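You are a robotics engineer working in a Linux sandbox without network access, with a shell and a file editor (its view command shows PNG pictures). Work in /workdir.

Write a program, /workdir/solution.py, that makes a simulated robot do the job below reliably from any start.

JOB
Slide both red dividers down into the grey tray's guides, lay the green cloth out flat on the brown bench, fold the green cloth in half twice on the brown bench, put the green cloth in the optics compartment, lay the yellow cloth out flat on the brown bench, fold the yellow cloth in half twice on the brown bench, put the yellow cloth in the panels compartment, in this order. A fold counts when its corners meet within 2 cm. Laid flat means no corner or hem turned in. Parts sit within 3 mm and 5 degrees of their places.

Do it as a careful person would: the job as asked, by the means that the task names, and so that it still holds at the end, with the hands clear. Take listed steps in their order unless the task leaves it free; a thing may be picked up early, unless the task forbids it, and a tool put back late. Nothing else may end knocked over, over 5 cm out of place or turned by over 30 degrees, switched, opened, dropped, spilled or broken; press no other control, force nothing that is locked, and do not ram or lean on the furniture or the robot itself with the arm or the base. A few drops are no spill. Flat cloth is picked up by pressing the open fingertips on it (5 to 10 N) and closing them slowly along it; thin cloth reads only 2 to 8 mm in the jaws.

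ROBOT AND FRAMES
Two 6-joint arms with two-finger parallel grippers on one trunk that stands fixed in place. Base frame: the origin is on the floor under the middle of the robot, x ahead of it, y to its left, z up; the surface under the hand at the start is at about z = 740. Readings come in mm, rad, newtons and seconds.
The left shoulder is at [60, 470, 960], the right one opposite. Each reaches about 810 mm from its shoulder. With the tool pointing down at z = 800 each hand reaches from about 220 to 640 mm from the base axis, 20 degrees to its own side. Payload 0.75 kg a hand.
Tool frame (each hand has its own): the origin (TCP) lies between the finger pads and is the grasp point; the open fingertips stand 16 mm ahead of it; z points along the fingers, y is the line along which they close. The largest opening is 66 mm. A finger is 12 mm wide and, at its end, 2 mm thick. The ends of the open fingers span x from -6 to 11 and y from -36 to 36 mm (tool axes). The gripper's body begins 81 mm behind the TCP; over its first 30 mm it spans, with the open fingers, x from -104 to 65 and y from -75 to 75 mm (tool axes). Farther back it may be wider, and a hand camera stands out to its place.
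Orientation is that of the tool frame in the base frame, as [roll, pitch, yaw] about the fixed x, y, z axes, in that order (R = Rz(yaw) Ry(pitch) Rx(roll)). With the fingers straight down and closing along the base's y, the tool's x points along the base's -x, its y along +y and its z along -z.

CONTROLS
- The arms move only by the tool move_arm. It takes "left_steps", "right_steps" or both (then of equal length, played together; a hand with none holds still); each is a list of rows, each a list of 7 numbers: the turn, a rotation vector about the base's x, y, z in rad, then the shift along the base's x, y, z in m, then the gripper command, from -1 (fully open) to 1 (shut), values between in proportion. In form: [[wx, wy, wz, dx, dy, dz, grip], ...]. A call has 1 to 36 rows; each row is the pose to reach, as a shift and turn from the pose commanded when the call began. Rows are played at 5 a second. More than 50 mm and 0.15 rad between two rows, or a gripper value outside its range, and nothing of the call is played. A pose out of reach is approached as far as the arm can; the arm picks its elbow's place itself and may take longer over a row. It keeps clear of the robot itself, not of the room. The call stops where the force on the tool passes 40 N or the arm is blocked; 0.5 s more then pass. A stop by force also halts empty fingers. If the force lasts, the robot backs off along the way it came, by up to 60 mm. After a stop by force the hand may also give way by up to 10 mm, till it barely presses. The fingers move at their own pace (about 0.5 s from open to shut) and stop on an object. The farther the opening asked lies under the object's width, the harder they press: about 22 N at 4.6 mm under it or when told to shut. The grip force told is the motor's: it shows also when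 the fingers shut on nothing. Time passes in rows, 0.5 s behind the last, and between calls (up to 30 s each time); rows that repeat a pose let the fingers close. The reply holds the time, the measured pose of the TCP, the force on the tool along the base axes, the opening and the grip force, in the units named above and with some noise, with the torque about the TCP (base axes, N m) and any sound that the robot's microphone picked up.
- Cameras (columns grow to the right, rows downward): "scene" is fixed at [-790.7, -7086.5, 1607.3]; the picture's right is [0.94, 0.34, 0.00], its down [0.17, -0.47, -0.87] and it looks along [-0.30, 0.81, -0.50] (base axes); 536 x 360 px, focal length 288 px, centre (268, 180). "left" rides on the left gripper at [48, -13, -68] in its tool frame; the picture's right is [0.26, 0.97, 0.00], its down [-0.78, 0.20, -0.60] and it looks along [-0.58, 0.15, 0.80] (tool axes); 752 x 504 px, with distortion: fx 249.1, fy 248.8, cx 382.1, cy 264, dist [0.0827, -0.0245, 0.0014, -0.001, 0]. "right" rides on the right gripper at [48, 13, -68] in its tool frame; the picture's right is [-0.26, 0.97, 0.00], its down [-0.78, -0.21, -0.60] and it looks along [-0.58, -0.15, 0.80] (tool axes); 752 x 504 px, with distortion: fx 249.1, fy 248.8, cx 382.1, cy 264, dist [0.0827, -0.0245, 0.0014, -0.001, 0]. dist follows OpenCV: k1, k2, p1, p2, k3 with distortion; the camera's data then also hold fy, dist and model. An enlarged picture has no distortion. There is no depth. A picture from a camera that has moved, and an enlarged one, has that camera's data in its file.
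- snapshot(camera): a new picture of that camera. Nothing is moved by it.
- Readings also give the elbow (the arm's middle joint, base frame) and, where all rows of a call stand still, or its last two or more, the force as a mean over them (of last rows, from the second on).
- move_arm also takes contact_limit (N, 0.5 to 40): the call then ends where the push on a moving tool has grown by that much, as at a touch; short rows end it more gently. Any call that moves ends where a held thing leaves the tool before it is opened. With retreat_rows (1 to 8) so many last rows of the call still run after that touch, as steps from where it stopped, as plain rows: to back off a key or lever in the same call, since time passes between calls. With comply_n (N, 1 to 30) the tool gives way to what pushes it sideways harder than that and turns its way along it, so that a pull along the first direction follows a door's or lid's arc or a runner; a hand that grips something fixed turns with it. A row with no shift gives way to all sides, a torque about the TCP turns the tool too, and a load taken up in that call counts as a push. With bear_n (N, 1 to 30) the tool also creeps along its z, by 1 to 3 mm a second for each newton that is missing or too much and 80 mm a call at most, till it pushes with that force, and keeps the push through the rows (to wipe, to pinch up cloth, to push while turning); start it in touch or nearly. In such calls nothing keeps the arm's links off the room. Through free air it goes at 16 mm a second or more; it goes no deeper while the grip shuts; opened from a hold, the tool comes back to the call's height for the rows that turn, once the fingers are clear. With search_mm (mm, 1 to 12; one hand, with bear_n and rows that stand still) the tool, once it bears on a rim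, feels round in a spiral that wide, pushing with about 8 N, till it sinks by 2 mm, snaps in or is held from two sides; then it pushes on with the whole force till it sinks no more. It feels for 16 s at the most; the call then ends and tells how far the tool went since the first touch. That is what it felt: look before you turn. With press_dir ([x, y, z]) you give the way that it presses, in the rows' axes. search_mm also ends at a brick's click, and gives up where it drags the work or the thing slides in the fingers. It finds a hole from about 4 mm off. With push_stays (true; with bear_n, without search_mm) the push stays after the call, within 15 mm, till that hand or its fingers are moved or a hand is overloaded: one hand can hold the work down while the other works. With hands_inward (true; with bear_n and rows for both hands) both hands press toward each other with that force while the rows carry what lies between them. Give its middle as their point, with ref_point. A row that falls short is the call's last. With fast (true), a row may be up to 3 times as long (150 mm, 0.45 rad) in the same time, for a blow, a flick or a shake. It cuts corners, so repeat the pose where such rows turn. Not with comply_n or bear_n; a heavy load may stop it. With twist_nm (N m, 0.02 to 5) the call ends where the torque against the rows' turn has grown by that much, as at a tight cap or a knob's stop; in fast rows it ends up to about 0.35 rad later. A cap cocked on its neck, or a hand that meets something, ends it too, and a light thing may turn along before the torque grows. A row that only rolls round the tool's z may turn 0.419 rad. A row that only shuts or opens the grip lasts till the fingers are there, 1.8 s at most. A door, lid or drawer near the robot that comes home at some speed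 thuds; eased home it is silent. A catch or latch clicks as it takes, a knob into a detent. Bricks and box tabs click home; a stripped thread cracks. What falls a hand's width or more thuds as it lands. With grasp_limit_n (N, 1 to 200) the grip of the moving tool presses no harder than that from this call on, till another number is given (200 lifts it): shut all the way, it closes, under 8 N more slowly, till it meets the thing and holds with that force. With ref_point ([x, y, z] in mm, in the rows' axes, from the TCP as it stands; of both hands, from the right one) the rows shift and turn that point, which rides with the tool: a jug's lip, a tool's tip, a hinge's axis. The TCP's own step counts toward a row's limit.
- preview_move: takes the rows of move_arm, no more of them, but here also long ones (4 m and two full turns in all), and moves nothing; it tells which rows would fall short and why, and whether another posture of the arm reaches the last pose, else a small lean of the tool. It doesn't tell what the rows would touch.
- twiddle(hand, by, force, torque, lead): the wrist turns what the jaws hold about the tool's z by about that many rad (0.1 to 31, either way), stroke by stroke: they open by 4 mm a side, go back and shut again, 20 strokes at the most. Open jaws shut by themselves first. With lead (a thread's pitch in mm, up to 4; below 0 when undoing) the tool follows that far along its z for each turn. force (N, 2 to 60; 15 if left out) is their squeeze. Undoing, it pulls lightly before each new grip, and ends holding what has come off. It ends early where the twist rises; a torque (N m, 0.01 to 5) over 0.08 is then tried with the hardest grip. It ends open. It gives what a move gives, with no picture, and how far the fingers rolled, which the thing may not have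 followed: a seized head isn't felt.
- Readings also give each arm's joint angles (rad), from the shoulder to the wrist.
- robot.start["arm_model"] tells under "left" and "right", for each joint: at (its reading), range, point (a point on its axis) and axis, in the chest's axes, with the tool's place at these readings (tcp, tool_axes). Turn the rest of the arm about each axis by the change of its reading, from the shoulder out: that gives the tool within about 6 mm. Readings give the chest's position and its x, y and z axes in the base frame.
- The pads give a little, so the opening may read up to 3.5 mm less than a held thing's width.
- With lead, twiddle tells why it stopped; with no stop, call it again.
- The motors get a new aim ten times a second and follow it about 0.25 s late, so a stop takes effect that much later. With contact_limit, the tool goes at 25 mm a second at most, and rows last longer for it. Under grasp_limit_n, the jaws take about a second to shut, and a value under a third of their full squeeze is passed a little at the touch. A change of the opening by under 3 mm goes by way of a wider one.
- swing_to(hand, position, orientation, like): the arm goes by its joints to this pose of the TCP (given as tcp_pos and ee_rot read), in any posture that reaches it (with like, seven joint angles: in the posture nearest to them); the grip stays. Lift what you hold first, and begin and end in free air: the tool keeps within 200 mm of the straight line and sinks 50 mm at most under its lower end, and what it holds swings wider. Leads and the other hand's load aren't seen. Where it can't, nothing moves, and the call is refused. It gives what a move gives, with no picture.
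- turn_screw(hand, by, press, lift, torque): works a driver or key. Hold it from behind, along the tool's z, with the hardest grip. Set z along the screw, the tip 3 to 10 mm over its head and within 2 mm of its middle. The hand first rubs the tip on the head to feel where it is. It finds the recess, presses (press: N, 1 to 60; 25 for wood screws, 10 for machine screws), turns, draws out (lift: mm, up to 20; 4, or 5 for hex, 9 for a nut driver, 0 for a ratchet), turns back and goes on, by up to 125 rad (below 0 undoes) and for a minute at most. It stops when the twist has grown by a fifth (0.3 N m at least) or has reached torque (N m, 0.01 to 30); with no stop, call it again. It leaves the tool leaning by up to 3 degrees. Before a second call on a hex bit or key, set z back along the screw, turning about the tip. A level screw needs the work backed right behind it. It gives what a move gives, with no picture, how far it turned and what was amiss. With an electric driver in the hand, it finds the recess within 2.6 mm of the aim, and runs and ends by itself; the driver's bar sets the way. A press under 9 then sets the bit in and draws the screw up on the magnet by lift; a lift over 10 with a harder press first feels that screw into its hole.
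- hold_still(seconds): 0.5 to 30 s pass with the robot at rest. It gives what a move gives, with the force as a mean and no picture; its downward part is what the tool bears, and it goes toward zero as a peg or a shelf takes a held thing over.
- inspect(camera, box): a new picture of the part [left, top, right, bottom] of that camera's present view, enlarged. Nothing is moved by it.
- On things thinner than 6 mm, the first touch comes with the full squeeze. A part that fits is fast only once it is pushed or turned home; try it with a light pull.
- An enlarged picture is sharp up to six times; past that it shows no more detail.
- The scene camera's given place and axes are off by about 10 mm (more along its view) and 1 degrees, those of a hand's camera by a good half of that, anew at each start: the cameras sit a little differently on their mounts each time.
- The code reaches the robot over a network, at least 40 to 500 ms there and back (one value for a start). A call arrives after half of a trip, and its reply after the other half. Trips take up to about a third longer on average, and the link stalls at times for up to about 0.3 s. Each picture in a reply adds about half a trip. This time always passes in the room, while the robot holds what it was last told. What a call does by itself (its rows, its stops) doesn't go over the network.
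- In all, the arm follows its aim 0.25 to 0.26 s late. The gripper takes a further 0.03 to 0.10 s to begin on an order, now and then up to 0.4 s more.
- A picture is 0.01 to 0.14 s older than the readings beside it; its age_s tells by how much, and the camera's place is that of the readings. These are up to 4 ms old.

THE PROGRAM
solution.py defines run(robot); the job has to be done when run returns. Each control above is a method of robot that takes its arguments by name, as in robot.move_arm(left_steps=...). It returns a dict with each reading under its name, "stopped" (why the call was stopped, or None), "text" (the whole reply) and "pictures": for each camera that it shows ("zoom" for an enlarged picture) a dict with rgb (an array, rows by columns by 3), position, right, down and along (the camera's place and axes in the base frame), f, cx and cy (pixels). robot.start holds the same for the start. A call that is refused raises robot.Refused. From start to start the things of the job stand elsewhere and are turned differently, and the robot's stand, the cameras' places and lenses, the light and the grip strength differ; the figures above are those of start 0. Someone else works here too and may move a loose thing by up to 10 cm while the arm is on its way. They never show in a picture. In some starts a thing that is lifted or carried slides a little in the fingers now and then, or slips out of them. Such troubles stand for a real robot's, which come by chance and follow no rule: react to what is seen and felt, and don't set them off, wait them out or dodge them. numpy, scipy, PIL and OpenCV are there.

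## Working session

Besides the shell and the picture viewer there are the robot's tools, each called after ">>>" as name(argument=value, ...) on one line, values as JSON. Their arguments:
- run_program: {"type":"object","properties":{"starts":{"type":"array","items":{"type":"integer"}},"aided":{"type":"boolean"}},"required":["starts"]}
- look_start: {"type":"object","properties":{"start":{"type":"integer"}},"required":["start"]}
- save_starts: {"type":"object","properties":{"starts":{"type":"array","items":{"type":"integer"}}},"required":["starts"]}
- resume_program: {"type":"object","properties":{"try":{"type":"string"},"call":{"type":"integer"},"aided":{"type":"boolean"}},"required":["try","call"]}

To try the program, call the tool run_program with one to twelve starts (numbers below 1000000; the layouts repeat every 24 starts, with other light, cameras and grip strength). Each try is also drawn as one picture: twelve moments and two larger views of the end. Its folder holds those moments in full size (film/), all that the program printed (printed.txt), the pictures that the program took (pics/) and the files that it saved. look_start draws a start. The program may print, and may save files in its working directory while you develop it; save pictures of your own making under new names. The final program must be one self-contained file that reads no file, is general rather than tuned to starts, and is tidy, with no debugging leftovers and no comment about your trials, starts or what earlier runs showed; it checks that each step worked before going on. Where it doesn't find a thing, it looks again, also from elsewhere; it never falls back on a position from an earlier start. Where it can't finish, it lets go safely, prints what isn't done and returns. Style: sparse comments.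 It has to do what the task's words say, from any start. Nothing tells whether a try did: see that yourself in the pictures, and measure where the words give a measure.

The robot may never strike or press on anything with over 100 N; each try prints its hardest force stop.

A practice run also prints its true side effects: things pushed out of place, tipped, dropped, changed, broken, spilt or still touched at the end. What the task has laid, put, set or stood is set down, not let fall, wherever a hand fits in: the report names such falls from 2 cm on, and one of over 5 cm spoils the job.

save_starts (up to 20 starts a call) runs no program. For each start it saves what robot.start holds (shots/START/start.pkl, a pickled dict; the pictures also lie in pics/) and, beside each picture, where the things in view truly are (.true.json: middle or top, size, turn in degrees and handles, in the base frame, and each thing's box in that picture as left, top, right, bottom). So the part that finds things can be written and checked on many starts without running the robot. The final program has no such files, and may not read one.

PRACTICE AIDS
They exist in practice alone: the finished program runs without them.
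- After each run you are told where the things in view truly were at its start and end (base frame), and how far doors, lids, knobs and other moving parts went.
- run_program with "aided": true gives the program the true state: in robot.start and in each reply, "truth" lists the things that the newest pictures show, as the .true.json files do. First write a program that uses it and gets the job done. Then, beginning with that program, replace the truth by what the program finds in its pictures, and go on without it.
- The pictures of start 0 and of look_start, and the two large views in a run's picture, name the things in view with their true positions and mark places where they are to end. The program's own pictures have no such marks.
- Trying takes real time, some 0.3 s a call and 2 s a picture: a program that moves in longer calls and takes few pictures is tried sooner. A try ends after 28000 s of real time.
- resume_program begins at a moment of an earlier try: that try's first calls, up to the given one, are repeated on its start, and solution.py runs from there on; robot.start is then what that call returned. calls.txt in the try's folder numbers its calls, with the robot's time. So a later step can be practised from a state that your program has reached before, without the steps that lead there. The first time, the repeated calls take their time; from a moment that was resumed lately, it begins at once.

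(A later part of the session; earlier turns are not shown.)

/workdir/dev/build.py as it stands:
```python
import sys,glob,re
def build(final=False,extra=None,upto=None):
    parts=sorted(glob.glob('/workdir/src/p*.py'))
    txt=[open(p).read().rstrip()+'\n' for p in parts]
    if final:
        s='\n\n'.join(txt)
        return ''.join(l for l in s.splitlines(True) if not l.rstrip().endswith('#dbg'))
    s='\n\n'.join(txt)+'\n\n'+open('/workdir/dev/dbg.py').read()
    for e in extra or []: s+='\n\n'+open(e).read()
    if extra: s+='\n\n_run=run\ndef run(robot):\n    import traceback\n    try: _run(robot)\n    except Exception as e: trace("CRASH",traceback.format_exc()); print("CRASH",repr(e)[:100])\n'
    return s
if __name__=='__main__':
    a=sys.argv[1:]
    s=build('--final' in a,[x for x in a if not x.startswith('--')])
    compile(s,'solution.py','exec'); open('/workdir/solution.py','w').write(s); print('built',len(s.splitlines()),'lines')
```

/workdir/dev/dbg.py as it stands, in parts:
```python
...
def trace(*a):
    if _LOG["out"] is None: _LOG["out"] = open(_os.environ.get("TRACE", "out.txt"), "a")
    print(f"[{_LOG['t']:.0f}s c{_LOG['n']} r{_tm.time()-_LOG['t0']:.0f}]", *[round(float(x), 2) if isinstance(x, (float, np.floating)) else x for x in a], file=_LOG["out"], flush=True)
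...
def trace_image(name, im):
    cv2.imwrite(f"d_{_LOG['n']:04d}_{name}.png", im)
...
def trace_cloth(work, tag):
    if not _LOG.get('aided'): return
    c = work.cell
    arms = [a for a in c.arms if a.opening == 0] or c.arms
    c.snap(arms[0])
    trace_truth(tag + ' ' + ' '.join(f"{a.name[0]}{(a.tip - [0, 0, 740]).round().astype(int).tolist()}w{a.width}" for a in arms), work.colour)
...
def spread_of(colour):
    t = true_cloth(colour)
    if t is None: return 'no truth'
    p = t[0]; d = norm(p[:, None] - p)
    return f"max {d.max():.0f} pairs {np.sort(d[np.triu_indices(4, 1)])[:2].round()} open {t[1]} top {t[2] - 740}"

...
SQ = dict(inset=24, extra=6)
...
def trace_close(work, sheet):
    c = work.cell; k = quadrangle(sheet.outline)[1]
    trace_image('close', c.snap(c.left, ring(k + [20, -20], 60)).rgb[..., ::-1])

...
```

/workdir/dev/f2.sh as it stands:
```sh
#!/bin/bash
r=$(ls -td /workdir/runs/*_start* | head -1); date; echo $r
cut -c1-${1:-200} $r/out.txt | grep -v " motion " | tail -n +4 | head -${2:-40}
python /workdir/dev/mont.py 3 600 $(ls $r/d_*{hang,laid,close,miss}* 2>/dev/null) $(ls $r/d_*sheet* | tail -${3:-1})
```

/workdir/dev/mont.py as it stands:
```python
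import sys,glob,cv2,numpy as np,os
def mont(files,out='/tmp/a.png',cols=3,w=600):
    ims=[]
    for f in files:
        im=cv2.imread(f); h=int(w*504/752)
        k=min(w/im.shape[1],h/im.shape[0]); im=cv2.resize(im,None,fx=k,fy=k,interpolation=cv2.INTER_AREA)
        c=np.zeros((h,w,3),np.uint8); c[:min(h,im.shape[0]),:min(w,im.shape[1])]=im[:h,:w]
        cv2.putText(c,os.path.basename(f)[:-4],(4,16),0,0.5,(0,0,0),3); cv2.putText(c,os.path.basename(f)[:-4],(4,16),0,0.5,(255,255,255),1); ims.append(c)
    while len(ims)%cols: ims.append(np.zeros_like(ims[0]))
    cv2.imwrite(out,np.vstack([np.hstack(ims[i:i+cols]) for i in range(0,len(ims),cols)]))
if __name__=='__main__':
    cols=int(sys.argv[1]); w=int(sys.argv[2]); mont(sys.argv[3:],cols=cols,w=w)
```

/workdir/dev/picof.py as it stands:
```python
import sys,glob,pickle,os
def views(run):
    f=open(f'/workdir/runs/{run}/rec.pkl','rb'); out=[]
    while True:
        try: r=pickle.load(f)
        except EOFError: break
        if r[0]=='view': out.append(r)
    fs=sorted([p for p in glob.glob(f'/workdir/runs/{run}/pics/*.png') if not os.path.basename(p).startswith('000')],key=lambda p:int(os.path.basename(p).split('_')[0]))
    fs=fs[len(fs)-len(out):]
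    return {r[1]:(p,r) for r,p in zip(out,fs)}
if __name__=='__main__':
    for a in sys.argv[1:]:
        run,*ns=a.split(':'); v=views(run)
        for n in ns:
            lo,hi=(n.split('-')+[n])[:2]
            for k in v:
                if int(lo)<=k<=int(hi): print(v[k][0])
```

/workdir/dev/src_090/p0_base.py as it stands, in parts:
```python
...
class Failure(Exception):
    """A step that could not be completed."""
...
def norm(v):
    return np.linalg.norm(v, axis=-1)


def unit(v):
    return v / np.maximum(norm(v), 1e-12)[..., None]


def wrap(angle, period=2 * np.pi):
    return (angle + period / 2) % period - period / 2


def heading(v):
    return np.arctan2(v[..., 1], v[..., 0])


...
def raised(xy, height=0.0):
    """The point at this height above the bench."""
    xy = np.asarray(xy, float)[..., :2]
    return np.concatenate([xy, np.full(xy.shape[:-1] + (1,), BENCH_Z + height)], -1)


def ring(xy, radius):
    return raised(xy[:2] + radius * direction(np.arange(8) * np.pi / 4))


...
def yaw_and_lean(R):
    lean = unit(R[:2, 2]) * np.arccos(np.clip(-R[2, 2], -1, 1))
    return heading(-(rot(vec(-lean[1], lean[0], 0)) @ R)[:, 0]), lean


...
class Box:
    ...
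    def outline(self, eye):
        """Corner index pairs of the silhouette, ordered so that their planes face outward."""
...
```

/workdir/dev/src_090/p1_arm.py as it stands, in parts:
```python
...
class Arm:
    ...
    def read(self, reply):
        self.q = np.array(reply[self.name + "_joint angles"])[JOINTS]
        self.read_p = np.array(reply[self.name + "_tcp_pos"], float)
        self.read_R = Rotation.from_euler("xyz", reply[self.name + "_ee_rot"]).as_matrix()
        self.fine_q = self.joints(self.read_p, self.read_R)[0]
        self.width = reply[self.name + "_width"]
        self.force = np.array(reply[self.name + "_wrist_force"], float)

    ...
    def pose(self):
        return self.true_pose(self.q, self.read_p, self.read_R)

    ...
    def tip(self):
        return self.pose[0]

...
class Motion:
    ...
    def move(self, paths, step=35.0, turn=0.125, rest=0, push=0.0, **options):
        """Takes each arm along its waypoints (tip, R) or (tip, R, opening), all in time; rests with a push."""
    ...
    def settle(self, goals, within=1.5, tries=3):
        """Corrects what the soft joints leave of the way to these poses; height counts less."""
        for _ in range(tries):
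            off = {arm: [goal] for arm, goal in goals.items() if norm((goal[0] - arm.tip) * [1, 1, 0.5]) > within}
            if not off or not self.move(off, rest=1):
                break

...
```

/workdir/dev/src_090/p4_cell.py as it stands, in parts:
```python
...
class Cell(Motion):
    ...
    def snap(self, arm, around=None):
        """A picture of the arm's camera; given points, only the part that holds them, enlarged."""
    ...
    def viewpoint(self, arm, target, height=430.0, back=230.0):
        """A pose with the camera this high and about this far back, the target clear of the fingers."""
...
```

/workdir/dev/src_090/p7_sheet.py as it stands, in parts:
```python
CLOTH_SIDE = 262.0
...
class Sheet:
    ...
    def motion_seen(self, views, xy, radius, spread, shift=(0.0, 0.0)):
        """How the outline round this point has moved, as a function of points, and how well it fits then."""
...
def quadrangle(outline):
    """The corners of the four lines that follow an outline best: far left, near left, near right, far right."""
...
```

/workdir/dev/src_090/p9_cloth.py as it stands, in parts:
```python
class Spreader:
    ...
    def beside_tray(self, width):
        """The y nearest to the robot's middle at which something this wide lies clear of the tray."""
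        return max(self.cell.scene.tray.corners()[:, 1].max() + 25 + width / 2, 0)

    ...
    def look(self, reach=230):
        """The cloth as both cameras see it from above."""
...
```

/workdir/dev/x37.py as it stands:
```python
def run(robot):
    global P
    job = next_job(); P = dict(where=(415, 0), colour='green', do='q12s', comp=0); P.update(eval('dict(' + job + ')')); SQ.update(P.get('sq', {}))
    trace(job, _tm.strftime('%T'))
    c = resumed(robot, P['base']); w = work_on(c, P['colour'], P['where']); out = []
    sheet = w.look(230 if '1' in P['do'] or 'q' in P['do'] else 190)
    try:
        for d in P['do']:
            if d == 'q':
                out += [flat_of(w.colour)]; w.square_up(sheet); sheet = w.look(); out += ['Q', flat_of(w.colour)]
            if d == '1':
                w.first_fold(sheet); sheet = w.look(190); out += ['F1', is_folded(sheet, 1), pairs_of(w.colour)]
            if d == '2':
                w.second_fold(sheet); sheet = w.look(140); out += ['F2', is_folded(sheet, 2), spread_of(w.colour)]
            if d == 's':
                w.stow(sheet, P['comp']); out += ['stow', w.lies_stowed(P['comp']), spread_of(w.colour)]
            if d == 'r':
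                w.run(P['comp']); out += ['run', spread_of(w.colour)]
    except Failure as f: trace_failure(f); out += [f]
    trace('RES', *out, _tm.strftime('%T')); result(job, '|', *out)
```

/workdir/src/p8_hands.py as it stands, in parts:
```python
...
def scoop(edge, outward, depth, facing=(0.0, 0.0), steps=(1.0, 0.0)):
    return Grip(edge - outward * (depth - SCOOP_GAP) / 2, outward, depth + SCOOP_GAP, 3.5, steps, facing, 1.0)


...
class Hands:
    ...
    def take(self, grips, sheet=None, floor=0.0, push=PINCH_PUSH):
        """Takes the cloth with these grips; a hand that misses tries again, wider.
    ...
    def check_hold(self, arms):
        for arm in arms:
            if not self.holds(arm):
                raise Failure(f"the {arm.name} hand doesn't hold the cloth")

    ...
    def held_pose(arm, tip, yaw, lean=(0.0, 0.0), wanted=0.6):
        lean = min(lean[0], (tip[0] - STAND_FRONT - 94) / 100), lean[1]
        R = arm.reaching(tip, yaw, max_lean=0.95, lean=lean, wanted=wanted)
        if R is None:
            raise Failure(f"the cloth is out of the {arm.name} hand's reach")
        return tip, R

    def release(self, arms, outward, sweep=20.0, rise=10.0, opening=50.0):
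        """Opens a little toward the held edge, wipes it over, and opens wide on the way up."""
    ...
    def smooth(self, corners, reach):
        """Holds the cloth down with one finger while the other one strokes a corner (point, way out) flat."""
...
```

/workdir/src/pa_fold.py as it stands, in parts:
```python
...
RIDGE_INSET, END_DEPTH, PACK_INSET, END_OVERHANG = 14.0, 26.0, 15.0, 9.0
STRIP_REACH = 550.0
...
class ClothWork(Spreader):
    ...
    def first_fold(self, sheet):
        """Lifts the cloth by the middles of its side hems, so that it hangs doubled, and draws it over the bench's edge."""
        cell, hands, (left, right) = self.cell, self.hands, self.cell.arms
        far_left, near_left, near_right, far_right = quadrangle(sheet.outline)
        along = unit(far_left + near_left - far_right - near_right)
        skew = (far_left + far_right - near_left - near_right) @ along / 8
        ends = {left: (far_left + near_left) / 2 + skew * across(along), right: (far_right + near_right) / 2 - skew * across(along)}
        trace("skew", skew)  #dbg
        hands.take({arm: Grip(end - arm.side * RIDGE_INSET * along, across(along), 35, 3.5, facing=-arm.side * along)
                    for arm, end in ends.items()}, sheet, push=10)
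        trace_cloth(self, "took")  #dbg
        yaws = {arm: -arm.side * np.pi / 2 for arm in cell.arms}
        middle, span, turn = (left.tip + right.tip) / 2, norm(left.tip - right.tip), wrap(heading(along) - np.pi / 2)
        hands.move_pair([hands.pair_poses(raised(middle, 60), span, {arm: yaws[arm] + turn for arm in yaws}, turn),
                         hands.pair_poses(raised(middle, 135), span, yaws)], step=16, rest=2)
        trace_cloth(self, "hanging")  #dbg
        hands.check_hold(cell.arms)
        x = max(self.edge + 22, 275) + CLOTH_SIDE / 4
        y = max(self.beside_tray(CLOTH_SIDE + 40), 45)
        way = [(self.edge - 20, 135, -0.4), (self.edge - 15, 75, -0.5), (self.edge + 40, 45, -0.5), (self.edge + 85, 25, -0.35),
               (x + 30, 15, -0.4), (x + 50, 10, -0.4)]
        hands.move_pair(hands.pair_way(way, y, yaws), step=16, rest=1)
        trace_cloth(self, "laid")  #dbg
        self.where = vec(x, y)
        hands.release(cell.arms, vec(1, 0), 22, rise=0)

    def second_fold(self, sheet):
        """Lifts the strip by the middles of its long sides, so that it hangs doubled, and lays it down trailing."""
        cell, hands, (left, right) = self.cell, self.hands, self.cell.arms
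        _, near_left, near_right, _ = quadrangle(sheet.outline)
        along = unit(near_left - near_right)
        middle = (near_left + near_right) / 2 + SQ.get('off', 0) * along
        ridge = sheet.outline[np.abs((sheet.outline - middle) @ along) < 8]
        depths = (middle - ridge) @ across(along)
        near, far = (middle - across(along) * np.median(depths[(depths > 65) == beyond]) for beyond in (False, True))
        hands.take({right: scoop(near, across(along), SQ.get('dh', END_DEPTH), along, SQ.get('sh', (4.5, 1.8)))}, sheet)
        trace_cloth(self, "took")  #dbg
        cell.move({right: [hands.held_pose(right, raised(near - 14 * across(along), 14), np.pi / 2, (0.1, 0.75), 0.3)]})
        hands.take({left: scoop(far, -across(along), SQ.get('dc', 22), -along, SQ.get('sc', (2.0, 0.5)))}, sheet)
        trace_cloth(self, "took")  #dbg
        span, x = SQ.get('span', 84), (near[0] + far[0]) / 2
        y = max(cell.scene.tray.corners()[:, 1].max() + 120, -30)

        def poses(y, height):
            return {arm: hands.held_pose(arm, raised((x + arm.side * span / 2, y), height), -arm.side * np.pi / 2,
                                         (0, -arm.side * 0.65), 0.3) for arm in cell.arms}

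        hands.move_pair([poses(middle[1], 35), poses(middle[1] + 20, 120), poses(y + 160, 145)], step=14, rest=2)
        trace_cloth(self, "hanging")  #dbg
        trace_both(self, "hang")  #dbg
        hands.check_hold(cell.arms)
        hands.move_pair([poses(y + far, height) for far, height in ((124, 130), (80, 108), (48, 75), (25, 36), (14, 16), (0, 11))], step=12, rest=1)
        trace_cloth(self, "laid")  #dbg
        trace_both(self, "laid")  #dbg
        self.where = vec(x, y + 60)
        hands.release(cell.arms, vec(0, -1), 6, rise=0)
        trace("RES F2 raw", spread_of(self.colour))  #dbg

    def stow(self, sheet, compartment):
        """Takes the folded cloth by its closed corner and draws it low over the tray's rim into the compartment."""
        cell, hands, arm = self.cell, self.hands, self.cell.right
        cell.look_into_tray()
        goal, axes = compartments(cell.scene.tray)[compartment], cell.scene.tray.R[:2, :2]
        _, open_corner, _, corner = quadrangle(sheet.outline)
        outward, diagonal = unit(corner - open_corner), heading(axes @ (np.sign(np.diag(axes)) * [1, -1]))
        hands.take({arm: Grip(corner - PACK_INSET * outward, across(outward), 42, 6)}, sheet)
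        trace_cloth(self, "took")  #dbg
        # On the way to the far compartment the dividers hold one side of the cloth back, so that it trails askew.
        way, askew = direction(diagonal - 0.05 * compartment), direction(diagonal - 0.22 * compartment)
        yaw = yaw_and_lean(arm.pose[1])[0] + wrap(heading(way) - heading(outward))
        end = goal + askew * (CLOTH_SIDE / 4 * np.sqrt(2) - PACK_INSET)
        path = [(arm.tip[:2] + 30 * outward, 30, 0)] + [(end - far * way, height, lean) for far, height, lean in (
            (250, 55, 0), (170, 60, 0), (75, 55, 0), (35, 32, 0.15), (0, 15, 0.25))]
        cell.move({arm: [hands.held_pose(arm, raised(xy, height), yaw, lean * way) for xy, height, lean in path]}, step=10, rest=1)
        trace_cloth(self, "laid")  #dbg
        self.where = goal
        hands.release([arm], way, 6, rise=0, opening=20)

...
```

```bash
cd /workdir; for s in 11 4 7; do grep -A22 "RES F1" runs/090_start$s/out.txt | grep -E "RES|closed|took|drawn|turned|released|FAIL" | cut -c1-190; echo; done
```

```text
[832s c488 r1482] RES F1 L[9, 5, 3] R[-2, -5, 0]
[844s c495 r1501] closed [([0.7, -0.5, 6.5], 2.3)]
[846s c496 r1505] took [('l', 2.3, 0, 0.13)]
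[846s c497 r1506] took l[320, 7, 17]w2.3 [[268, -5, 27], [272, -3, 30], [269, 247, 4], [260, 242, 1]] 0.48 36.0
[853s c499 r1522] drawn l[317, -108, 116]w2.3 [[262, -118, 119], [272, -86, 123], [265, 88, 4], [257, 83, 1]] 0.39 127.0
[859s c504 r1537] turned l[319, 78, 14]w2.3 [[268, 79, 34], [272, 83, 33], [263, 95, 5], [256, 87, 1]] 0.25 42.0
[863s c507 r1543] released l[317, 107, 89]w50.3 r[222, -141, 283]w65.9 [[261, 95, 9], [265, 99, 8], [263, 95, 2], [256, 87, 1]] 0.27 20.0
[863s c507 r1543] RES F2 raw max 17 pairs [6. 7.] open 0.27 top 20.0
[879s c515 r1563] RES F2 max 16 pairs [5. 7.] open 0.27 top 19.0
[906s c527 r1596] closed [([-0.7, -1.1, 2.1], 2.3)]
[907s c528 r1601] took [('r', 2.3, 136, 0.3)]
[907s c529 r1602] took r[377, -15, 20]w2.3 [[262, 80, 8], [266, 86, 8], [265, 87, 2], [260, 79, 1]] 0.23 41.0
[1131s c642 r2111] RES F1 L[1, 2, 2] R[1, 4, 7]
[1143s c649 r2126] closed [([-3.8, -3.5, 6.7], 3.5)]
[1145s c650 r2129] took [('l', 2.0, 1, 0.13)]
[1145s c651 r2130] took l[325, 7, 15]w2.0 [[270, -17, 18], [259, 238, 1], [260, 240, 3], [270, -12, 28]] 0.48 29.0
[1152s c653 r2147] drawn l[329, -109, 113]w2.0 [[268, -115, 100], [271, 86, 1], [272, 88, 2], [282, -72, 107]] 0.39 129.0
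[1159s c659 r2168] turned l[334, 80, 16]w2.0 [[288, 92, 22], [272, 86, 1], [273, 89, 1], [287, 103, 6]] 0.25 31.0
[1163s c662 r2175] released l[333, 111, 92]w49.9 r[223, -144, 283]w64.4 [[285, 98, 15], [272, 86, 1], [273, 89, 1], [276, 105, 1]] 0.26 20.0
[1163s c662 r2175] RES F2 raw max 23 pairs [ 3. 16.] open 0.26 top 20.0
[1180s c670 r2198] RES F2 max 22 pairs [ 4. 15.] open 0.26 top 20.0
[1208s c680 r2229] closed [([-0.9, 0.1, 3.5], 3.1)]
[1209s c681 r2233] took [('r', 2.3, 123, 0.3)]
[1209s c682 r2234] took r[397, -16, 11]w2.3 [[314, 97, 18], [295, 97, 1], [297, 100, 1], [305, 108, 1]] 0.24 26.0

[471s c249 r637] RES F1 L[0, 3, 2] R[3, 1, 4]
[482s c254 r649] closed [([-3.0, -7.6, 6.0], 3.6)]
[483s c255 r652] took [('l', 1.9, 1, 0.13)]
[483s c256 r653] took l[329, 12, 13]w1.9 [[274, 3, 22], [281, -14, 11], [260, 238, 1], [260, 242, 2]] 0.46 26.0
[491s c258 r669] drawn l[333, -99, 113]w1.9 [[277, -93, 97], [276, -117, 100], [280, 95, 1], [279, 96, 2]] 0.38 126.0
[498s c264 r686] turned l[342, 90, 14]w1.9 [[289, 103, 1], [350, 54, 23], [281, 97, 1], [279, 95, 5]] 0.23 48.0
[502s c267 r694] released l[343, 120, 90]w49.8 r[222, -135, 266]w65.5 [[287, 102, 1], [349, 43, 13], [281, 96, 1], [279, 95, 4]] 0.25 33.0
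[502s c267 r694] RES F2 raw max 88 pairs [4. 8.] open 0.25 top 33.0
[520s c275 r716] RES F2 max 88 pairs [3. 7.] open 0.24 top 33.0
[543s c285 r743] closed [([-1.5, 3.2, 3.4], 1.6)]
[544s c286 r747] took [('r', 1.6, 110, 0.3)]
[544s c287 r748] took r[409, -6, 14]w1.6 [[298, 102, 1], [358, 35, 21], [287, 93, 1], [288, 92, 2]] 0.25 35.0
[774s c402 r1273] RES F1 L[3, 1, 2] R[-4, 9, 1]
[785s c408 r1288] closed [([0.7, -4.8, 3.9], 4.8)]
[787s c409 r1292] took [('l', 1.8, 4, 0.13)]
[787s c410 r1293] took l[339, 14, 15]w1.8 [[282, -16, 14], [259, 242, 1], [262, 242, 4], [277, -7, 14]] 0.46 26.0
[794s c412 r1313] drawn l[349, -98, 113]w1.6 [[286, -110, 105], [270, 95, 1], [274, 96, 3], [284, -107, 97]] 0.38 124.0
[801s c418 r1336] turned l[329, 95, 15]w1.8 [[268, 102, 2], [269, 99, 1], [273, 100, 1], [343, 55, 2]] 0.26 26.0
[806s c421 r1342] released l[328, 127, 91]w49.6 r[227, -132, 266]w65.5 [[266, 99, 2], [269, 99, 1], [273, 100, 1], [343, 54, 2]] 0.26 25.0
[806s c421 r1342] RES F2 raw max 89 pairs [3. 4.] open 0.26 top 25.0
[823s c429 r1369] RES F2 max 92 pairs [3. 7.] open 0.26 top 23.0
[850s c441 r1402] closed [([2.0, -0.7, 4.0], 6.8)]
[851s c442 r1406] took [('r', 1.9, -4, 0.3)]
[851s c443 r1407] took r[404, -11, 13]w1.9 [[279, 101, 2], [279, 95, 1], [283, 96, 1], [352, 44, 2]] 0.24 26.0

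[751s c383 r1371] RES F1 L[2, -3, 2] R[-1, -1, 3]
[762s c388 r1384] closed [([-2.0, -4.9, 6.7], 4.6)]
[763s c389 r1387] took [('l', 1.9, 1, 0.13)]
[763s c390 r1388] took l[323, 11, 11]w1.9 [[267, -17, 15], [252, 239, 5], [250, 243, 3], [268, -18, 6]] 0.46 24.0
[770s c392 r1403] drawn l[326, -102, 112]w1.9 [[262, -115, 105], [272, 89, 4], [270, 94, 3], [266, -122, 97]] 0.4 126.0
[776s c397 r1421] turned l[332, 87, 14]w1.9 [[279, 110, 19], [277, 103, 3], [276, 106, 2], [274, 88, 12]] 0.25 50.0
[780s c400 r1427] released l[333, 117, 89]w50.5 r[212, -149, 280]w65.4 [[279, 115, 6], [277, 102, 2], [275, 106, 1], [273, 90, 7]] 0.26 34.0
[780s c400 r1427] RES F2 raw max 26 pairs [ 5. 11.] open 0.26 top 34.0
[797s c408 r1445] RES F2 max 24 pairs [4. 9.] open 0.27 top 32.0
[823s c420 r1475] closed [([-1.3, 1.9, 5.1], 1.5)]
[824s c421 r1478] took [('r', 1.5, 109, 0.3)]
[824s c422 r1479] took r[406, -2, 14]w1.5 [[299, 113, 5], [296, 103, 2], [293, 106, 1], [292, 89, 9]] 0.25 36.0
[1062s c536 r1969] RES F1 L[2, -8, 7] R[2, -5, 2]
[1073s c542 r1983] closed [([-2.2, -4.0, 4.3], 3.0)]
[1075s c543 r1986] took [('l', 1.5, 0, 0.13)]
[1075s c544 r1987] took l[316, 9, 12]w1.5 [[254, 240, 1], [259, -15, 1], [267, -22, 1], [255, 232, 8]] 0.48 19.0
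[1082s c546 r2006] drawn l[316, -105, 114]w1.5 [[289, 136, 1], [216, -115, 1], [255, -102, 108], [277, 99, 8]] 0.47 122.0
[1082s c547 r2007] FAIL the lower half has moved < second_fold
[1095s c556 r2026] RES undone 2 max 261 pairs [39. 72.] open 0.53 top 31.0 L[-11, -37, 6] R[52, 48, 11]
[1108s c560 r2048] closed [([-1.0, -0.4, 2.8], 2.3), ([-0.5, 4.6, 3.8], 0.0)]
[1109s c561 r2053] took [('l', 1.9, -62, 0.3), ('r', 0.0, 34, 0.3)]
[1125s c567 r2092] closed [([0.5, 2.3, 3.9], 2.7)]
[1127s c568 r2097] took [('r', 1.9, 34, 0.3)]
[1127s c569 r2098] took l[311, 95, 22]w1.9 r[251, -101, 16]w1.9 [[298, 121, 46], [218, -96, 0], [275, -71, 53], [294, 95, 18]] 0.42 53.0
[1258s c644 r2342] RES F1 L[0, -10, 7] R[1, -6, 1]
[1269s c650 r2357] closed [([-4.4, -4.7, 4.9], 4.2)]
[1270s c651 r2360] took [('l', 1.5, -1, 0.13)]
[1270s c652 r2361] took l[318, 9, 12]w1.5 [[258, 241, 6], [261, -17, 6], [268, -24, 8], [258, 231, 13]] 0.48 21.0
[1278s c654 r2378] drawn l[315, -106, 114]w1.5 [[295, 138, 6], [224, -113, 2], [254, -108, 103], [279, 96, 10]] 0.46 124.0
[1278s c655 r2379] FAIL the lower half has moved < second_fold
[1291s c664 r2396] RES undone 2 max 262 pairs [46. 72.] open 0.53 top 29.0 L[-16, -43, 4] R[54, 47, 3]
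[1306s c670 r2419] closed [([-2.0, -1.2, 2.9], 1.5), ([2.1, 1.0, 4.1], 0.0)]
[1307s c671 r2423] took [('l', 1.5, -63, 0.3), ('r', 0.0, 31, 0.3)]
[1321s c676 r2453] closed [([1.1, -1.0, 3.7], 1.9)]
[1323s c678 r2460] took [('r', 0.4, 31, 0.3)]
[1335s c683 r2489] closed [([-1.7, 0.0, 3.8], 1.9)]
[1337s c684 r2493] took [('r', 1.9, 31, 0.3)]
[1337s c685 r2494] took l[313, 99, 20]w1.5 r[256, -99, 16]w1.9 [[292, 125, 40], [222, -102, 3], [280, -72, 51], [284, 100, 14]] 0.43 51.0
```

```bash
cd /workdir; for r in runs/06[5-9]* runs/07[0-8]*; do echo "== $r $(head -1 $r/out.txt | cut -c1-140)"; grep -E "RES|took|drawn|turned|released|FAIL" $r/out.txt | cut -c1-170 | tail -7; done
```

```text
== runs/065_start12 [0s c0 r606] base='064_start12' 03:37:51
== runs/066_start1 [0s c0 r546] base='064_start1',edge=1 03:48:04
[429s c10 r574] took [('l', 2.3, -92, 0.3), ('r', 2.1, 87, 0.3)]
[429s c11 r576] took l[410, 129, 17]w2.3 r[403, -108, 17]w2.1 [[512, -126, 13], [294, -109, 8], [318, 150, 5], [518, 128, 1]] 0.82 31.0
[446s c20 r611] RES F1 False max 275 pairs [18. 26.] open 0.52 top 15.0
[460s c26 r640] took [('r', 1.8, 0, 0.3)]
[460s c27 r641] took r[390, -4, 14]w1.8 [[297, -137, 1], [298, -122, 9], [316, 125, 7], [295, 114, 15]] 0.46 31.0
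[480s c37 r691] RES F2 max 43 pairs [ 8. 22.] open 0.28 top 24.0
== runs/067_start3 [0s c0 r418] base='064_start3',op=30,lean2=0.2 03:58:13
[309s c12 r448] took [('l', 2.2, -88, 0.3), ('r', 1.8, 91, 0.3)]
[309s c13 r449] took l[414, 112, 22]w2.2 r[419, -124, 21]w1.8 [[529, -145, 1], [317, -132, 12], [302, 121, 7], [525, 122, 1]] 0.83 34.0
[325s c22 r488] RES F1 True max 274 pairs [18. 71.] open 0.48 top 17.0
[339s c29 r516] took [('r', 2.3, 0, 0.3)]
[339s c30 r518] took r[395, -8, 13]w2.3 [[371, -125, 1], [305, -124, 9], [305, 113, 2], [310, 102, 1]] 0.4 32.0
[358s c40 r565] RES F2 max 117 pairs [13. 36.] open 0.24 top 42.0
== runs/068_start12 [0s c0 r1] base='064_start12',op=28,push=10 04:05:59
[372s c12 r21] took [('l', 2.4, -93, 0.3), ('r', 0.0, 86, 0.3)]
[381s c19 r41] took [('r', 1.8, 86, 0.3)]
[381s c20 r42] took l[428, 96, 23]w2.4 r[411, -134, 15]w1.8 [[522, -163, 1], [298, -133, 11], [328, 126, 1], [529, 102, 1]] 0.84 35.0
[398s c29 r76] RES F1 True max 268 pairs [ 7. 10.] open 0.49 top 22.0 L[-6, 4, 1] R[1, 10, 3]
== runs/069_start1 [0s c0 r0] base='064_start1',op=28,push=10 04:07:42
[430s c12 r39] took [('l', 1.8, -92, 0.3), ('r', 1.6, 87, 0.3)]
[430s c13 r40] took l[411, 129, 17]w1.8 r[402, -109, 16]w1.6 [[511, -130, 11], [290, -117, 8], [299, 143, 6], [519, 127, 1]] 0.87 22.0
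[448s c22 r83] RES F1 True max 265 pairs [ 9. 11.] open 0.48 top 11.0 L[5, 3, 7] R[4, 7, 8]
== runs/070_start3 [0s c0 r0] base='064_start3',op=28,push=10 04:09:31
[308s c12 r30] took [('l', 5.6, -88, 0.3), ('r', 0.0, 91, 0.3)]
[318s c19 r47] took [('r', 1.6, 91, 0.3)]
[318s c20 r48] took l[412, 114, 18]w5.6 r[419, -119, 17]w1.6 [[532, -137, 1], [311, -127, 12], [300, 129, 6], [520, 129, 1]] 0.86 31.0
[335s c29 r92] RES F1 False max 274 pairs [12. 20.] open 0.51 top 19.0 L[-5, -11, 2] R[1, 18, 8]
== runs/071_start1 [0s c0 r67] base='064_start1' 04:13:17
[467s c9 r106] took [('r', 1.8, 45, 0.3)]
[467s c10 r107] took r[284, -125, 18]w1.8 [[276, -134, 25], [288, -122, 32], [274, 117, 8], [270, 113, 1]] 0.48 35.0
[472s c12 r122] drawn [  0.03 -50.  ] r[283, -173, 41]w1.8 [[276, -182, 48], [287, -171, 55], [261, 68, 8], [257, 64, 1]] 0.46 58.0
[480s c17 r144] turned r[263, 63, 14]w1.8 [[253, 67, 20], [265, 60, 27], [260, 70, 6], [257, 65, 1]] 0.24 54.0
[484s c20 r150] released l[257, 196, 245]w66.0 r[259, 93, 75]w20.0 [[261, 73, 24], [271, 72, 24], [260, 70, 6], [257, 65, 1]] 0.24 51.0
[488s c23 r154] RES F2 True max 28 pairs [ 8. 10.] open 0.24 top 51.0 04:14:44
== runs/072_start1 [0s c0 r0] base='064_start1',two=1 04:15:09
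[450s c3 r3] FAIL the cloth is out of reach < f2_corner take
[455s c7 r7] RES F2 False max 265 pairs [ 9. 11.] open 0.48 top 11.0 04:15:16
== runs/073_start1 [0s c0 r1] base='064_start1',kind='press',tries=[(20,30,6),(12,30,2)] 04:15:39
[474s c11 r40] took [('r', 0.0, 0, 0.3)]
[484s c18 r55] took [('r', 1.6, 0, 0.3)]
[486s c20 r60] RES 20 30 6 r[280, -5, 56]w1.6 [[270, -131, 1], [263, -96, 9], [236, 88, 1], [266, 119, 3]] 0.48 64.0
[505s c28 r89] took [('r', 2.1, 0, 0.3)]
[507s c30 r95] RES 12 30 2 r[273, -7, 56]w2.3 [[265, -123, 1], [264, -92, 8], [224, 84, 0], [271, 130, 3]] 0.48 64.0
[517s c36 r114] RES F2 False max 261 pairs [26. 63.] open 0.49 top 25.0 04:17:32
== runs/074_start1 [0s c0 r0] base='064_start1' 04:25:52
[464s c10 r22] took [('l', 1.6, 0, 0.12), ('r', 1.8, 0, 0.12)]
[466s c12 r26] RES l w1.6 z[4, 58] apart 58 | r w1.8 z[1, 76] apart 90 04:26:18
== runs/075_start1 [0s c0 r1] base='064_start1',push=14 04:27:00
[463s c9 r19] took [('l', 0.0, 0, 0.12), ('r', 0.0, 0, 0.12)]
[464s c11 r21] RES l w0.0 z[1, 8] apart 8 | r w0.0 z[1, 8] apart 11 04:27:20
== runs/076_start1 [0s c0 r1] base='064_start1',push=12,d=46 04:27:52
[463s c9 r31] took [('l', 1.6, 0, 0.07), ('r', 1.8, 0, 0.07)]
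== runs/077_start1 [0s c0 r1] base='064_start1',push=12,st=(8.,6.),tilt=0.5 04:28:52
[462s c9 r16] took [('l', 1.6, 0, 0.24), ('r', 0.0, 0, 0.24)]
[464s c11 r21] RES l w1.6 z[4, 58] apart 62 | r w0.0 z[1, 9] apart 12 04:29:13
== runs/078_start1 [0s c0 r1] base='064_start1',push=10,kind='tip' 04:29:43
[465s c11 r34] took [('l', 2.1, -44, 0.3), ('r', 1.8, 45, 0.15)]
[467s c13 r40] RES l w2.1 z[80, 82] apart 4 | r w1.6 z[82, 95] apart 31 04:30:22
```

```bash
cd /workdir; python dev/mont.py 3 600 $(python dev/picof.py 071_start1:10-23) $(ls runs/071_start1/d_*sheet* | tail -1); python dev/picof.py 071_start1:10-23
```

```text
/workdir/runs/071_start1/pics/288_right.png
/workdir/runs/071_start1/pics/290_right.png
/workdir/runs/071_start1/pics/291_zoom.png
/workdir/runs/071_start1/pics/293_zoom.png
/workdir/runs/071_start1/pics/295_right.png
/workdir/runs/071_start1/pics/299_left.png
/workdir/runs/071_start1/pics/301_zoom.png
/workdir/runs/071_start1/pics/302_zoom.png
```

View /tmp/a.png

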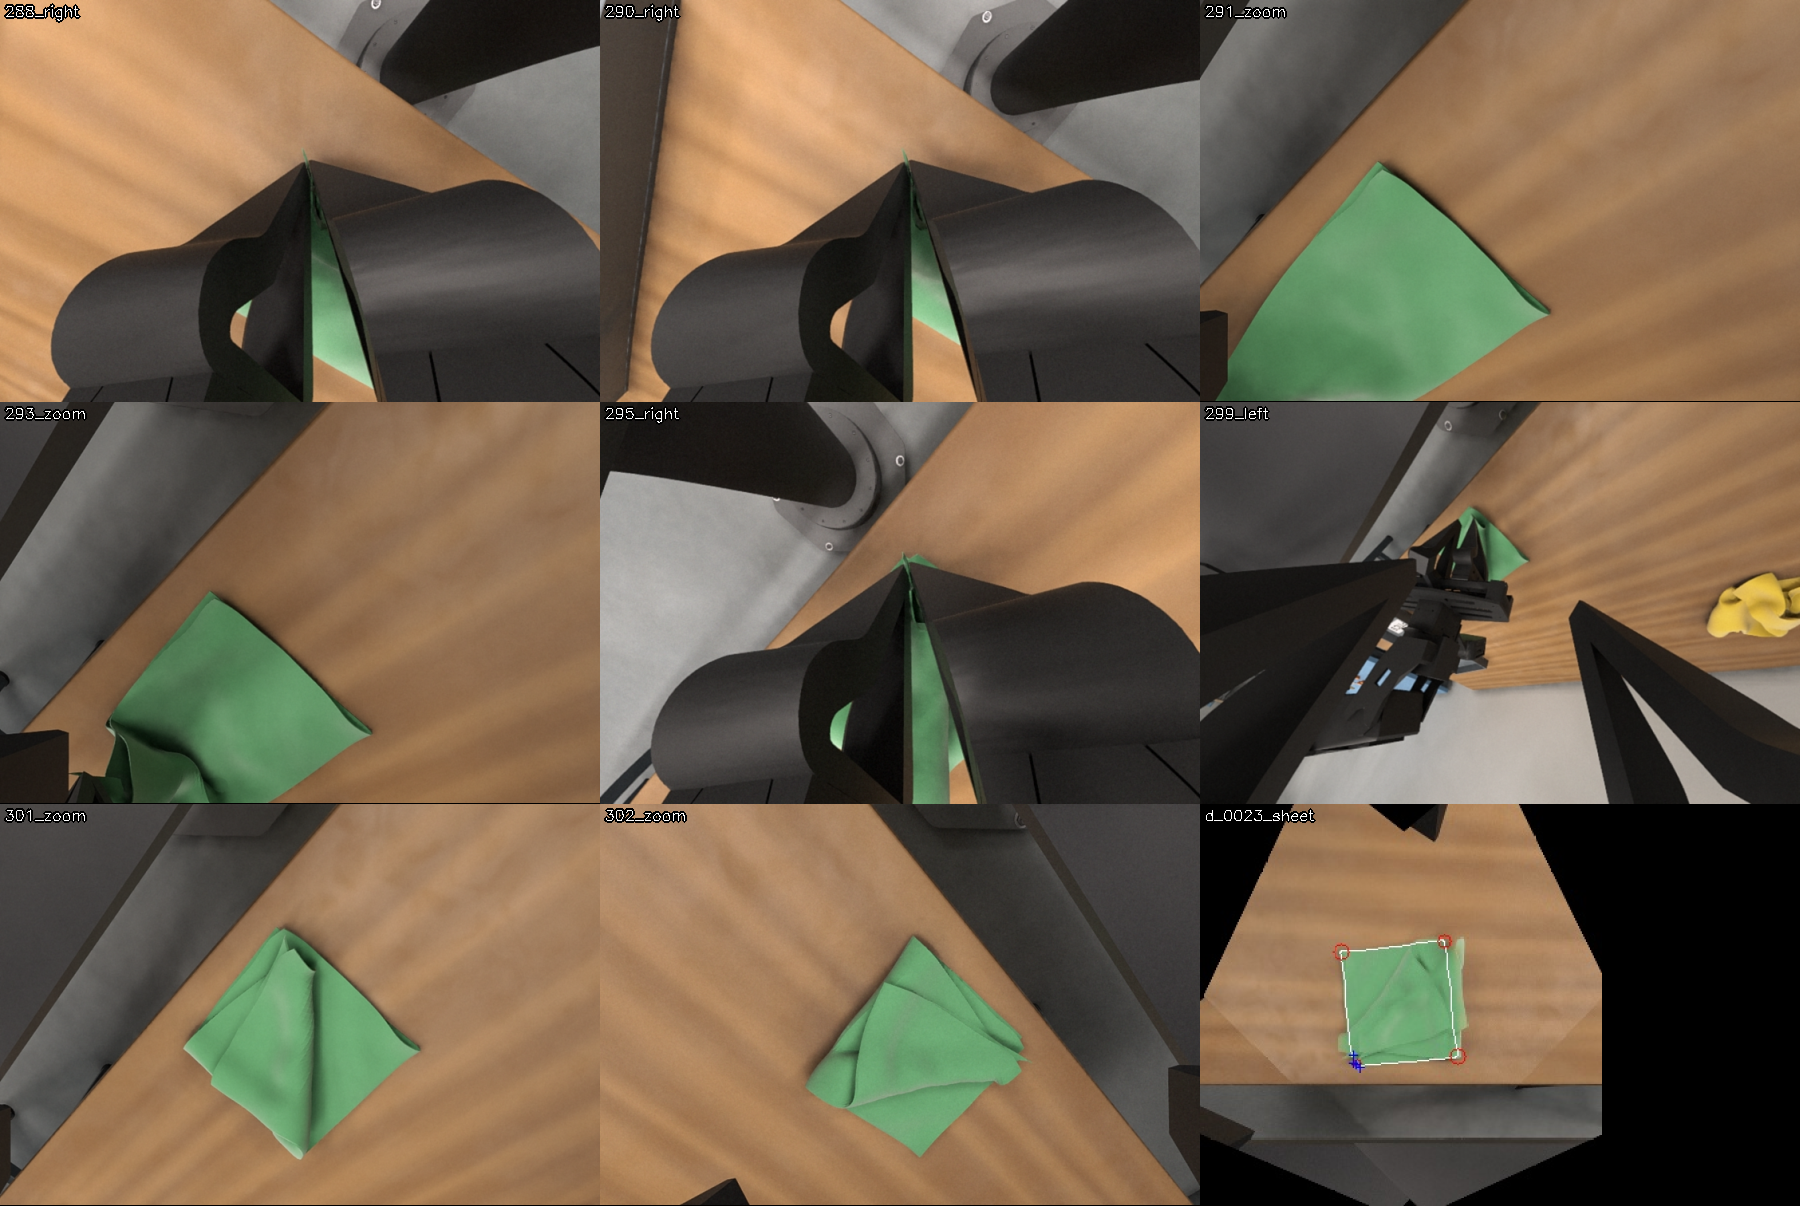

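```bash
cd /workdir; cp src/pa_fold.py dev/r3_fold.py; python - <<'E'
s=open('src/pa_fold.py').read()
a=s.index('    def second_fold'); b=s.index('    def stow')
new='''    def second_fold(self, sheet):
        """Lifts the doubled cloth's right end near its corners, drawing the rest after it, and lays it on the left end."""
        cell, hands, (arm, watcher) = self.cell, self.hands, self.cell.arms
        far_left, near_left, near_right, far_right = quadrangle(sheet.outline)
        end, other_end = (near + SQ.get('in', 38) * unit(far - near) for near, far in ((near_right, far_right), (near_left, far_left)))
        outward = unit(end - other_end)
        end = sheet.outline[norm(sheet.outline - end).argmin()]
        hands.take({arm: scoop(end, outward, SQ.get('d', END_DEPTH), steps=(4.5, 1.8))}, sheet)
        trace_cloth(self, "took")  #dbg
        start, (yaw, lean), shift = arm.tip[:2], yaw_and_lean(arm.pose[1]), 155 * outward
        cell.move({arm: [hands.held_pose(arm, raised(start + far * outward, height), yaw, lean, 0.3)
                         for far, height in ((10, 50), (115, 70), (115, 115))],
                   watcher: [cell.viewpoint(watcher, raised(other_end + shift), height=330, back=330)]}, step=12, rest=1)
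        trace_cloth(self, "drawn")  #dbg
        roll = SQ.get('roll', 0.7)
        for spread, steps in ((20, [(125, 108, 0.5), (80, 104, 0.7)]), (10, SQ.get('path', [(45, 84, 1), (18, 55, 1), (4, 30, 1), (0, 15, 1)]))):
            hands.check_hold([arm])
            view = cell.snap(watcher, ring(other_end + shift, 120))
            trace_image('hang', view.rgb[..., ::-1])  #dbg
            moved, misfit = sheet.motion_seen([view], other_end, 90, [10, spread, 0.1], shift)
            if misfit > 4:
                raise Failure("the lower half has moved")
            shift, self.where = moved(other_end) - other_end, moved((far_left + near_left) / 2 + outward * CLOTH_SIDE / 4)
            goal, way = moved(other_end + SQ.get('over', 16) * outward), moved(other_end) - moved(other_end + outward)
            path = [hands.held_pose(arm, raised(goal - far * way, height), yaw + wrap(heading(way) - heading(-outward)), -roll * share * way, 0.3)
                    for far, height, share in steps]
            cell.move({arm: path}, step=14, rest=1)
        cell.settle({arm: path[-1]}, within=2, tries=1)
        trace_cloth(self, "turned")  #dbg
        trace_image('hang', cell.snap(watcher, ring(other_end + shift, 120)).rgb[..., ::-1])  #dbg
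        hands.release([arm], way, SQ.get('sweep', 25), SQ.get('rise', 3))
        trace_cloth(self, "released")  #dbg
        trace("RES F2 raw", spread_of(self.colour))  #dbg
        if SQ.get('smooth', 0): hands.smooth({arm: (moved(near_left), unit(moved(near_left) - self.where))}, 44)

'''
s=s[:a]+new+s[b:]
s=s.replace("""        y = max(self.beside_tray(CLOTH_SIDE + 40), 45)
""","""        y = left.shoulder[1] - np.sqrt(STRIP_REACH ** 2 - (x - 27 - left.shoulder[0]) ** 2) + CLOTH_SIDE / 2 - 9
""")
open('src/pa_fold.py','w').write(s)
s=open('dev/x37.py').read()
s=s.replace("w.second_fold(sheet); sheet = w.look(140);","w.second_fold(sheet); sheet = w.look(140); trace_close(w, sheet);")
open('dev/x37.py','w').write(s)
E
python dev/build.py dev/x37.py; printf "base='064_start12',do='12'\nbase='064_start1',do='12'\n" > dev/queue.txt
```

```text
built 2427 lines
```

>>> resume_program(try="064_start12", call=195, aided=true)

```text
start 12: the program ran to its end; ended at 415 s after 36 calls; force stops 0; side effects: optics cloth is still touched; picture: runs/095_start12/film.png
truly, at the start (base frame, mm): divider middle [387.0, 73.0, 762.0], turned -81.0 degrees; divider middle [535.0, -1.0, 762.0], turned -42.0 degrees; green cloth middle [315.0, 253.0, 753.0], its own corners [[338.0, 246.0, 741.0], [279.0, 180.0, 754.0], [306.0, 153.0, 745.0], [390.0, 354.0, 743.0]], 33% lying open; optics compartment top [365.0, -310.0, 744.0], turned -90.0 degrees; yellow cloth middle [563.0, 255.0, 760.0], its own corners [[509.0, 357.0, 741.0], [535.0, 262.0, 740.0], [546.0, 169.0, 741.0], [670.0, 231.0, 742.0]], 26% lying open; panels compartment top [589.0, -310.0, 744.0], turned -90.0 degrees; cloth tray middle [477.0, -310.0, 757.0], turned -90.0 degrees
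truly, at the end (base frame, mm): divider middle [499.0, -309.0, 766.0], turned -90.0 degrees; divider middle [457.0, -310.0, 766.0], turned -90.0 degrees; green cloth middle [321.0, -4.0, 768.0], its own corners [[271.0, -9.0, 851.0], [273.0, 2.0, 855.0], [263.0, 81.0, 741.0], [261.0, 78.0, 741.0]], 27% lying open; brown bench top [585.0, 0.0, 740.0], turned -90.0 degrees; optics compartment top [365.0, -310.0, 744.0], turned -90.0 degrees; yellow cloth middle [673.0, 362.0, 753.0], its own corners [[601.0, 372.0, 742.0], [598.0, 330.0, 752.0], [687.0, 365.0, 741.0], [729.0, 279.0, 742.0]], 25% lying open; panels compartment top [589.0, -310.0, 744.0], turned -90.0 degrees; cloth tray middle [477.0, -310.0, 757.0], turned -90.0 degrees
```

```bash
cd /workdir; dev/f2.sh
```

```text
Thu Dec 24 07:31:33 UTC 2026
/workdir/runs/095_start12
[358s c3 r396] skew -1.3
[371s c11 r408] closed [([-1.5, -0.1, 2.7], 1.8), ([-1.2, 0.0, 2.6], 1.8)]
[372s c12 r410] took [('l', 1.8, -93, 0.3), ('r', 1.8, 86, 0.3)]
[372s c13 r411] took l[432, 94, 24]w1.8 r[411, -142, 19]w1.8 [[519, -167, 1], [298, -141, 14], [322, 118, 1], [536, 97, 1]] 0.85 37.0
[375s c15 r416] hanging l[421, 96, 136]w1.8 r[424, -141, 136]w1.8 [[427, -159, 21], [418, -152, 20], [419, 110, 19], [452, 102, 26]] 0.11 151.0
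[383s c17 r433] laid l[391, 223, 13]w1.8 r[394, -13, 15]w1.8 [[279, -35, 7], [280, -28, 11], [274, 233, 1], [272, 229, 1]] 0.48 32.0
[390s c22 r441] look green area 0.519 sure 1.00 sides [131. 269. 133. 264.] gaps [10.4  4.4  5.6  0.7] [[405, 238], [274, 237], [278, -32], [411, -26]]
[390s c22 r441]    truth [[279, -34, 9], [278, -27, 10], [275, 233, 1], [274, 230, 1]] 0.51 17.0
[390s c22 r441] folded? 1 [0. 7. 2. 2.] [10.  4.  6.  1.] 1.59
[403s c29 r453] closed [([-1.8, -2.8, 3.6], 8.0)]
[405s c30 r457] took [('l', 2.1, 0, 0.13)]
[405s c31 r458] took l[317, 2, 13]w2.1 [[285, -7, 20], [292, 8, 32], [275, 233, 1], [274, 230, 1]] 0.47 32.0
[412s c33 r471] drawn l[318, -111, 114]w2.1 [[283, -111, 111], [288, -99, 121], [262, 81, 1], [261, 78, 1]] 0.41 122.0
[415s c36 r478] FAIL the lower half has moved < second_fold
[415s c36 r478] RES F1 True L[-1, -3, 0] R[-1, 7, 1] the lower half has moved 07:31:18
```

View /tmp/a.png

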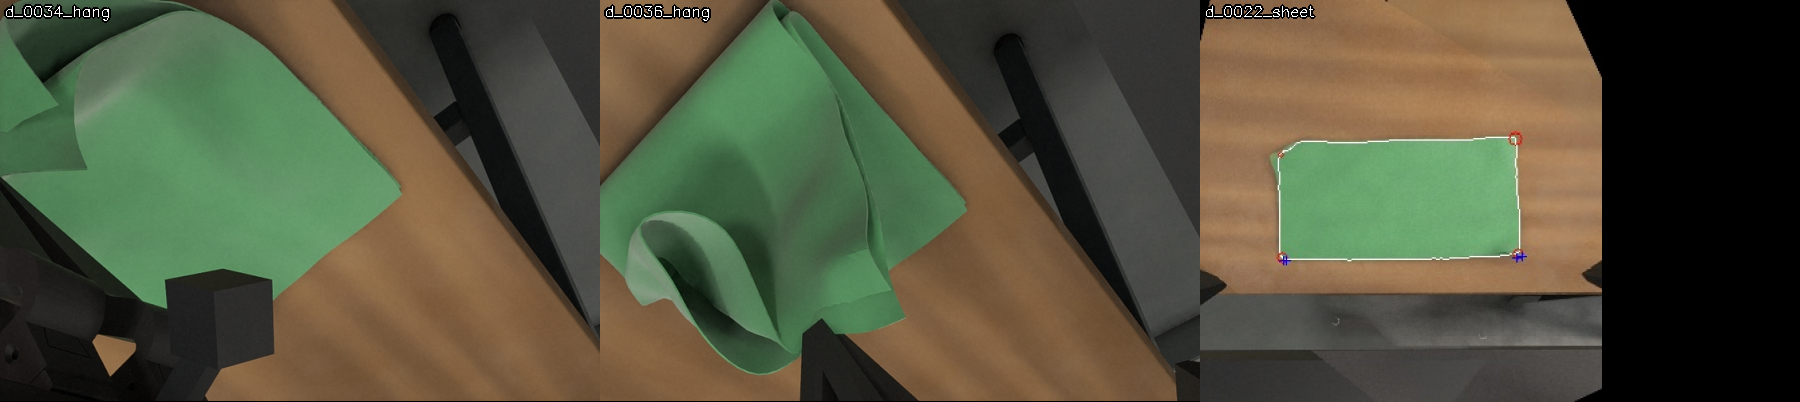

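```bash
cd /workdir; python - <<'E'
s=open('src/pa_fold.py').read()
a=s.index("        for spread, steps in"); b=s.index("        cell.settle({arm: path[-1]}")
new='''        hands.check_hold([arm])
        view = cell.snap(watcher, ring(other_end + shift, 120))
        moved, misfit = sheet.motion_seen([view], other_end, 90, [10, 20, 0.1], shift)
        if misfit > 4:
            raise Failure("the lower half has moved")
        self.where = moved((far_left + near_left) / 2 + outward * CLOTH_SIDE / 4)
        goal, way = moved(other_end + SQ.get('over', 16) * outward), moved(other_end) - moved(other_end + outward)
        path = [hands.held_pose(arm, raised(goal - far * way, height), yaw + wrap(heading(way) - heading(-outward)), -roll * share * way, 0.3)
                for far, height, share in SQ.get('path', [(125, 108, 0.5), (80, 104, 0.7), (45, 84, 1), (18, 55, 1), (4, 30, 1), (0, 15, 1)])]
        for k in (2, 4) if SQ.get('film', 1) else ():  #dbg
            cell.move({arm: path[k - 2:k]}, step=14); trace_image('hang', cell.snap(watcher, ring(other_end + shift, 150)).rgb[..., ::-1])  #dbg
        cell.move({arm: path[4 * SQ.get('film', 1):]}, step=14, rest=1)
'''
s=s[:a]+new+s[b:]
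open('src/pa_fold.py','w').write(s)
E
python dev/build.py dev/x37.py; printf "base='064_start12',do='2',where=(342,100)\n" > dev/queue.txt
```

```text
built 2427 lines
```

>>> resume_program(try="095_start12", call=217, aided=true)

```text
start 12: the program ran to its end; ended at 428 s after 28 calls; force stops 0; side effects: none; picture: runs/096_start12/film.png
truly, at the start (base frame, mm): divider middle [387.0, 73.0, 762.0], turned -81.0 degrees; divider middle [535.0, -1.0, 762.0], turned -42.0 degrees; green cloth middle [315.0, 253.0, 753.0], its own corners [[338.0, 246.0, 741.0], [279.0, 180.0, 754.0], [306.0, 153.0, 745.0], [390.0, 354.0, 743.0]], 33% lying open; optics compartment top [365.0, -310.0, 744.0], turned -90.0 degrees; yellow cloth middle [563.0, 255.0, 760.0], its own corners [[509.0, 357.0, 741.0], [535.0, 262.0, 740.0], [546.0, 169.0, 741.0], [670.0, 231.0, 742.0]], 26% lying open; panels compartment top [589.0, -310.0, 744.0], turned -90.0 degrees; cloth tray middle [477.0, -310.0, 757.0], turned -90.0 degrees
truly, at the end (base frame, mm): divider middle [499.0, -309.0, 766.0], turned -90.0 degrees; divider middle [457.0, -310.0, 766.0], turned -90.0 degrees; green cloth middle [320.0, 20.0, 745.0], its own corners [[261.0, 79.0, 743.0], [256.0, 84.0, 741.0], [262.0, 79.0, 741.0], [260.0, 76.0, 741.0]], 26% lying open; brown bench top [585.0, 0.0, 740.0], turned -90.0 degrees; optics compartment top [365.0, -310.0, 744.0], turned -90.0 degrees; yellow cloth middle [673.0, 362.0, 753.0], its own corners [[601.0, 372.0, 742.0], [598.0, 330.0, 752.0], [687.0, 365.0, 741.0], [729.0, 279.0, 742.0]], 25% lying open; panels compartment top [589.0, -310.0, 744.0], turned -90.0 degrees
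```

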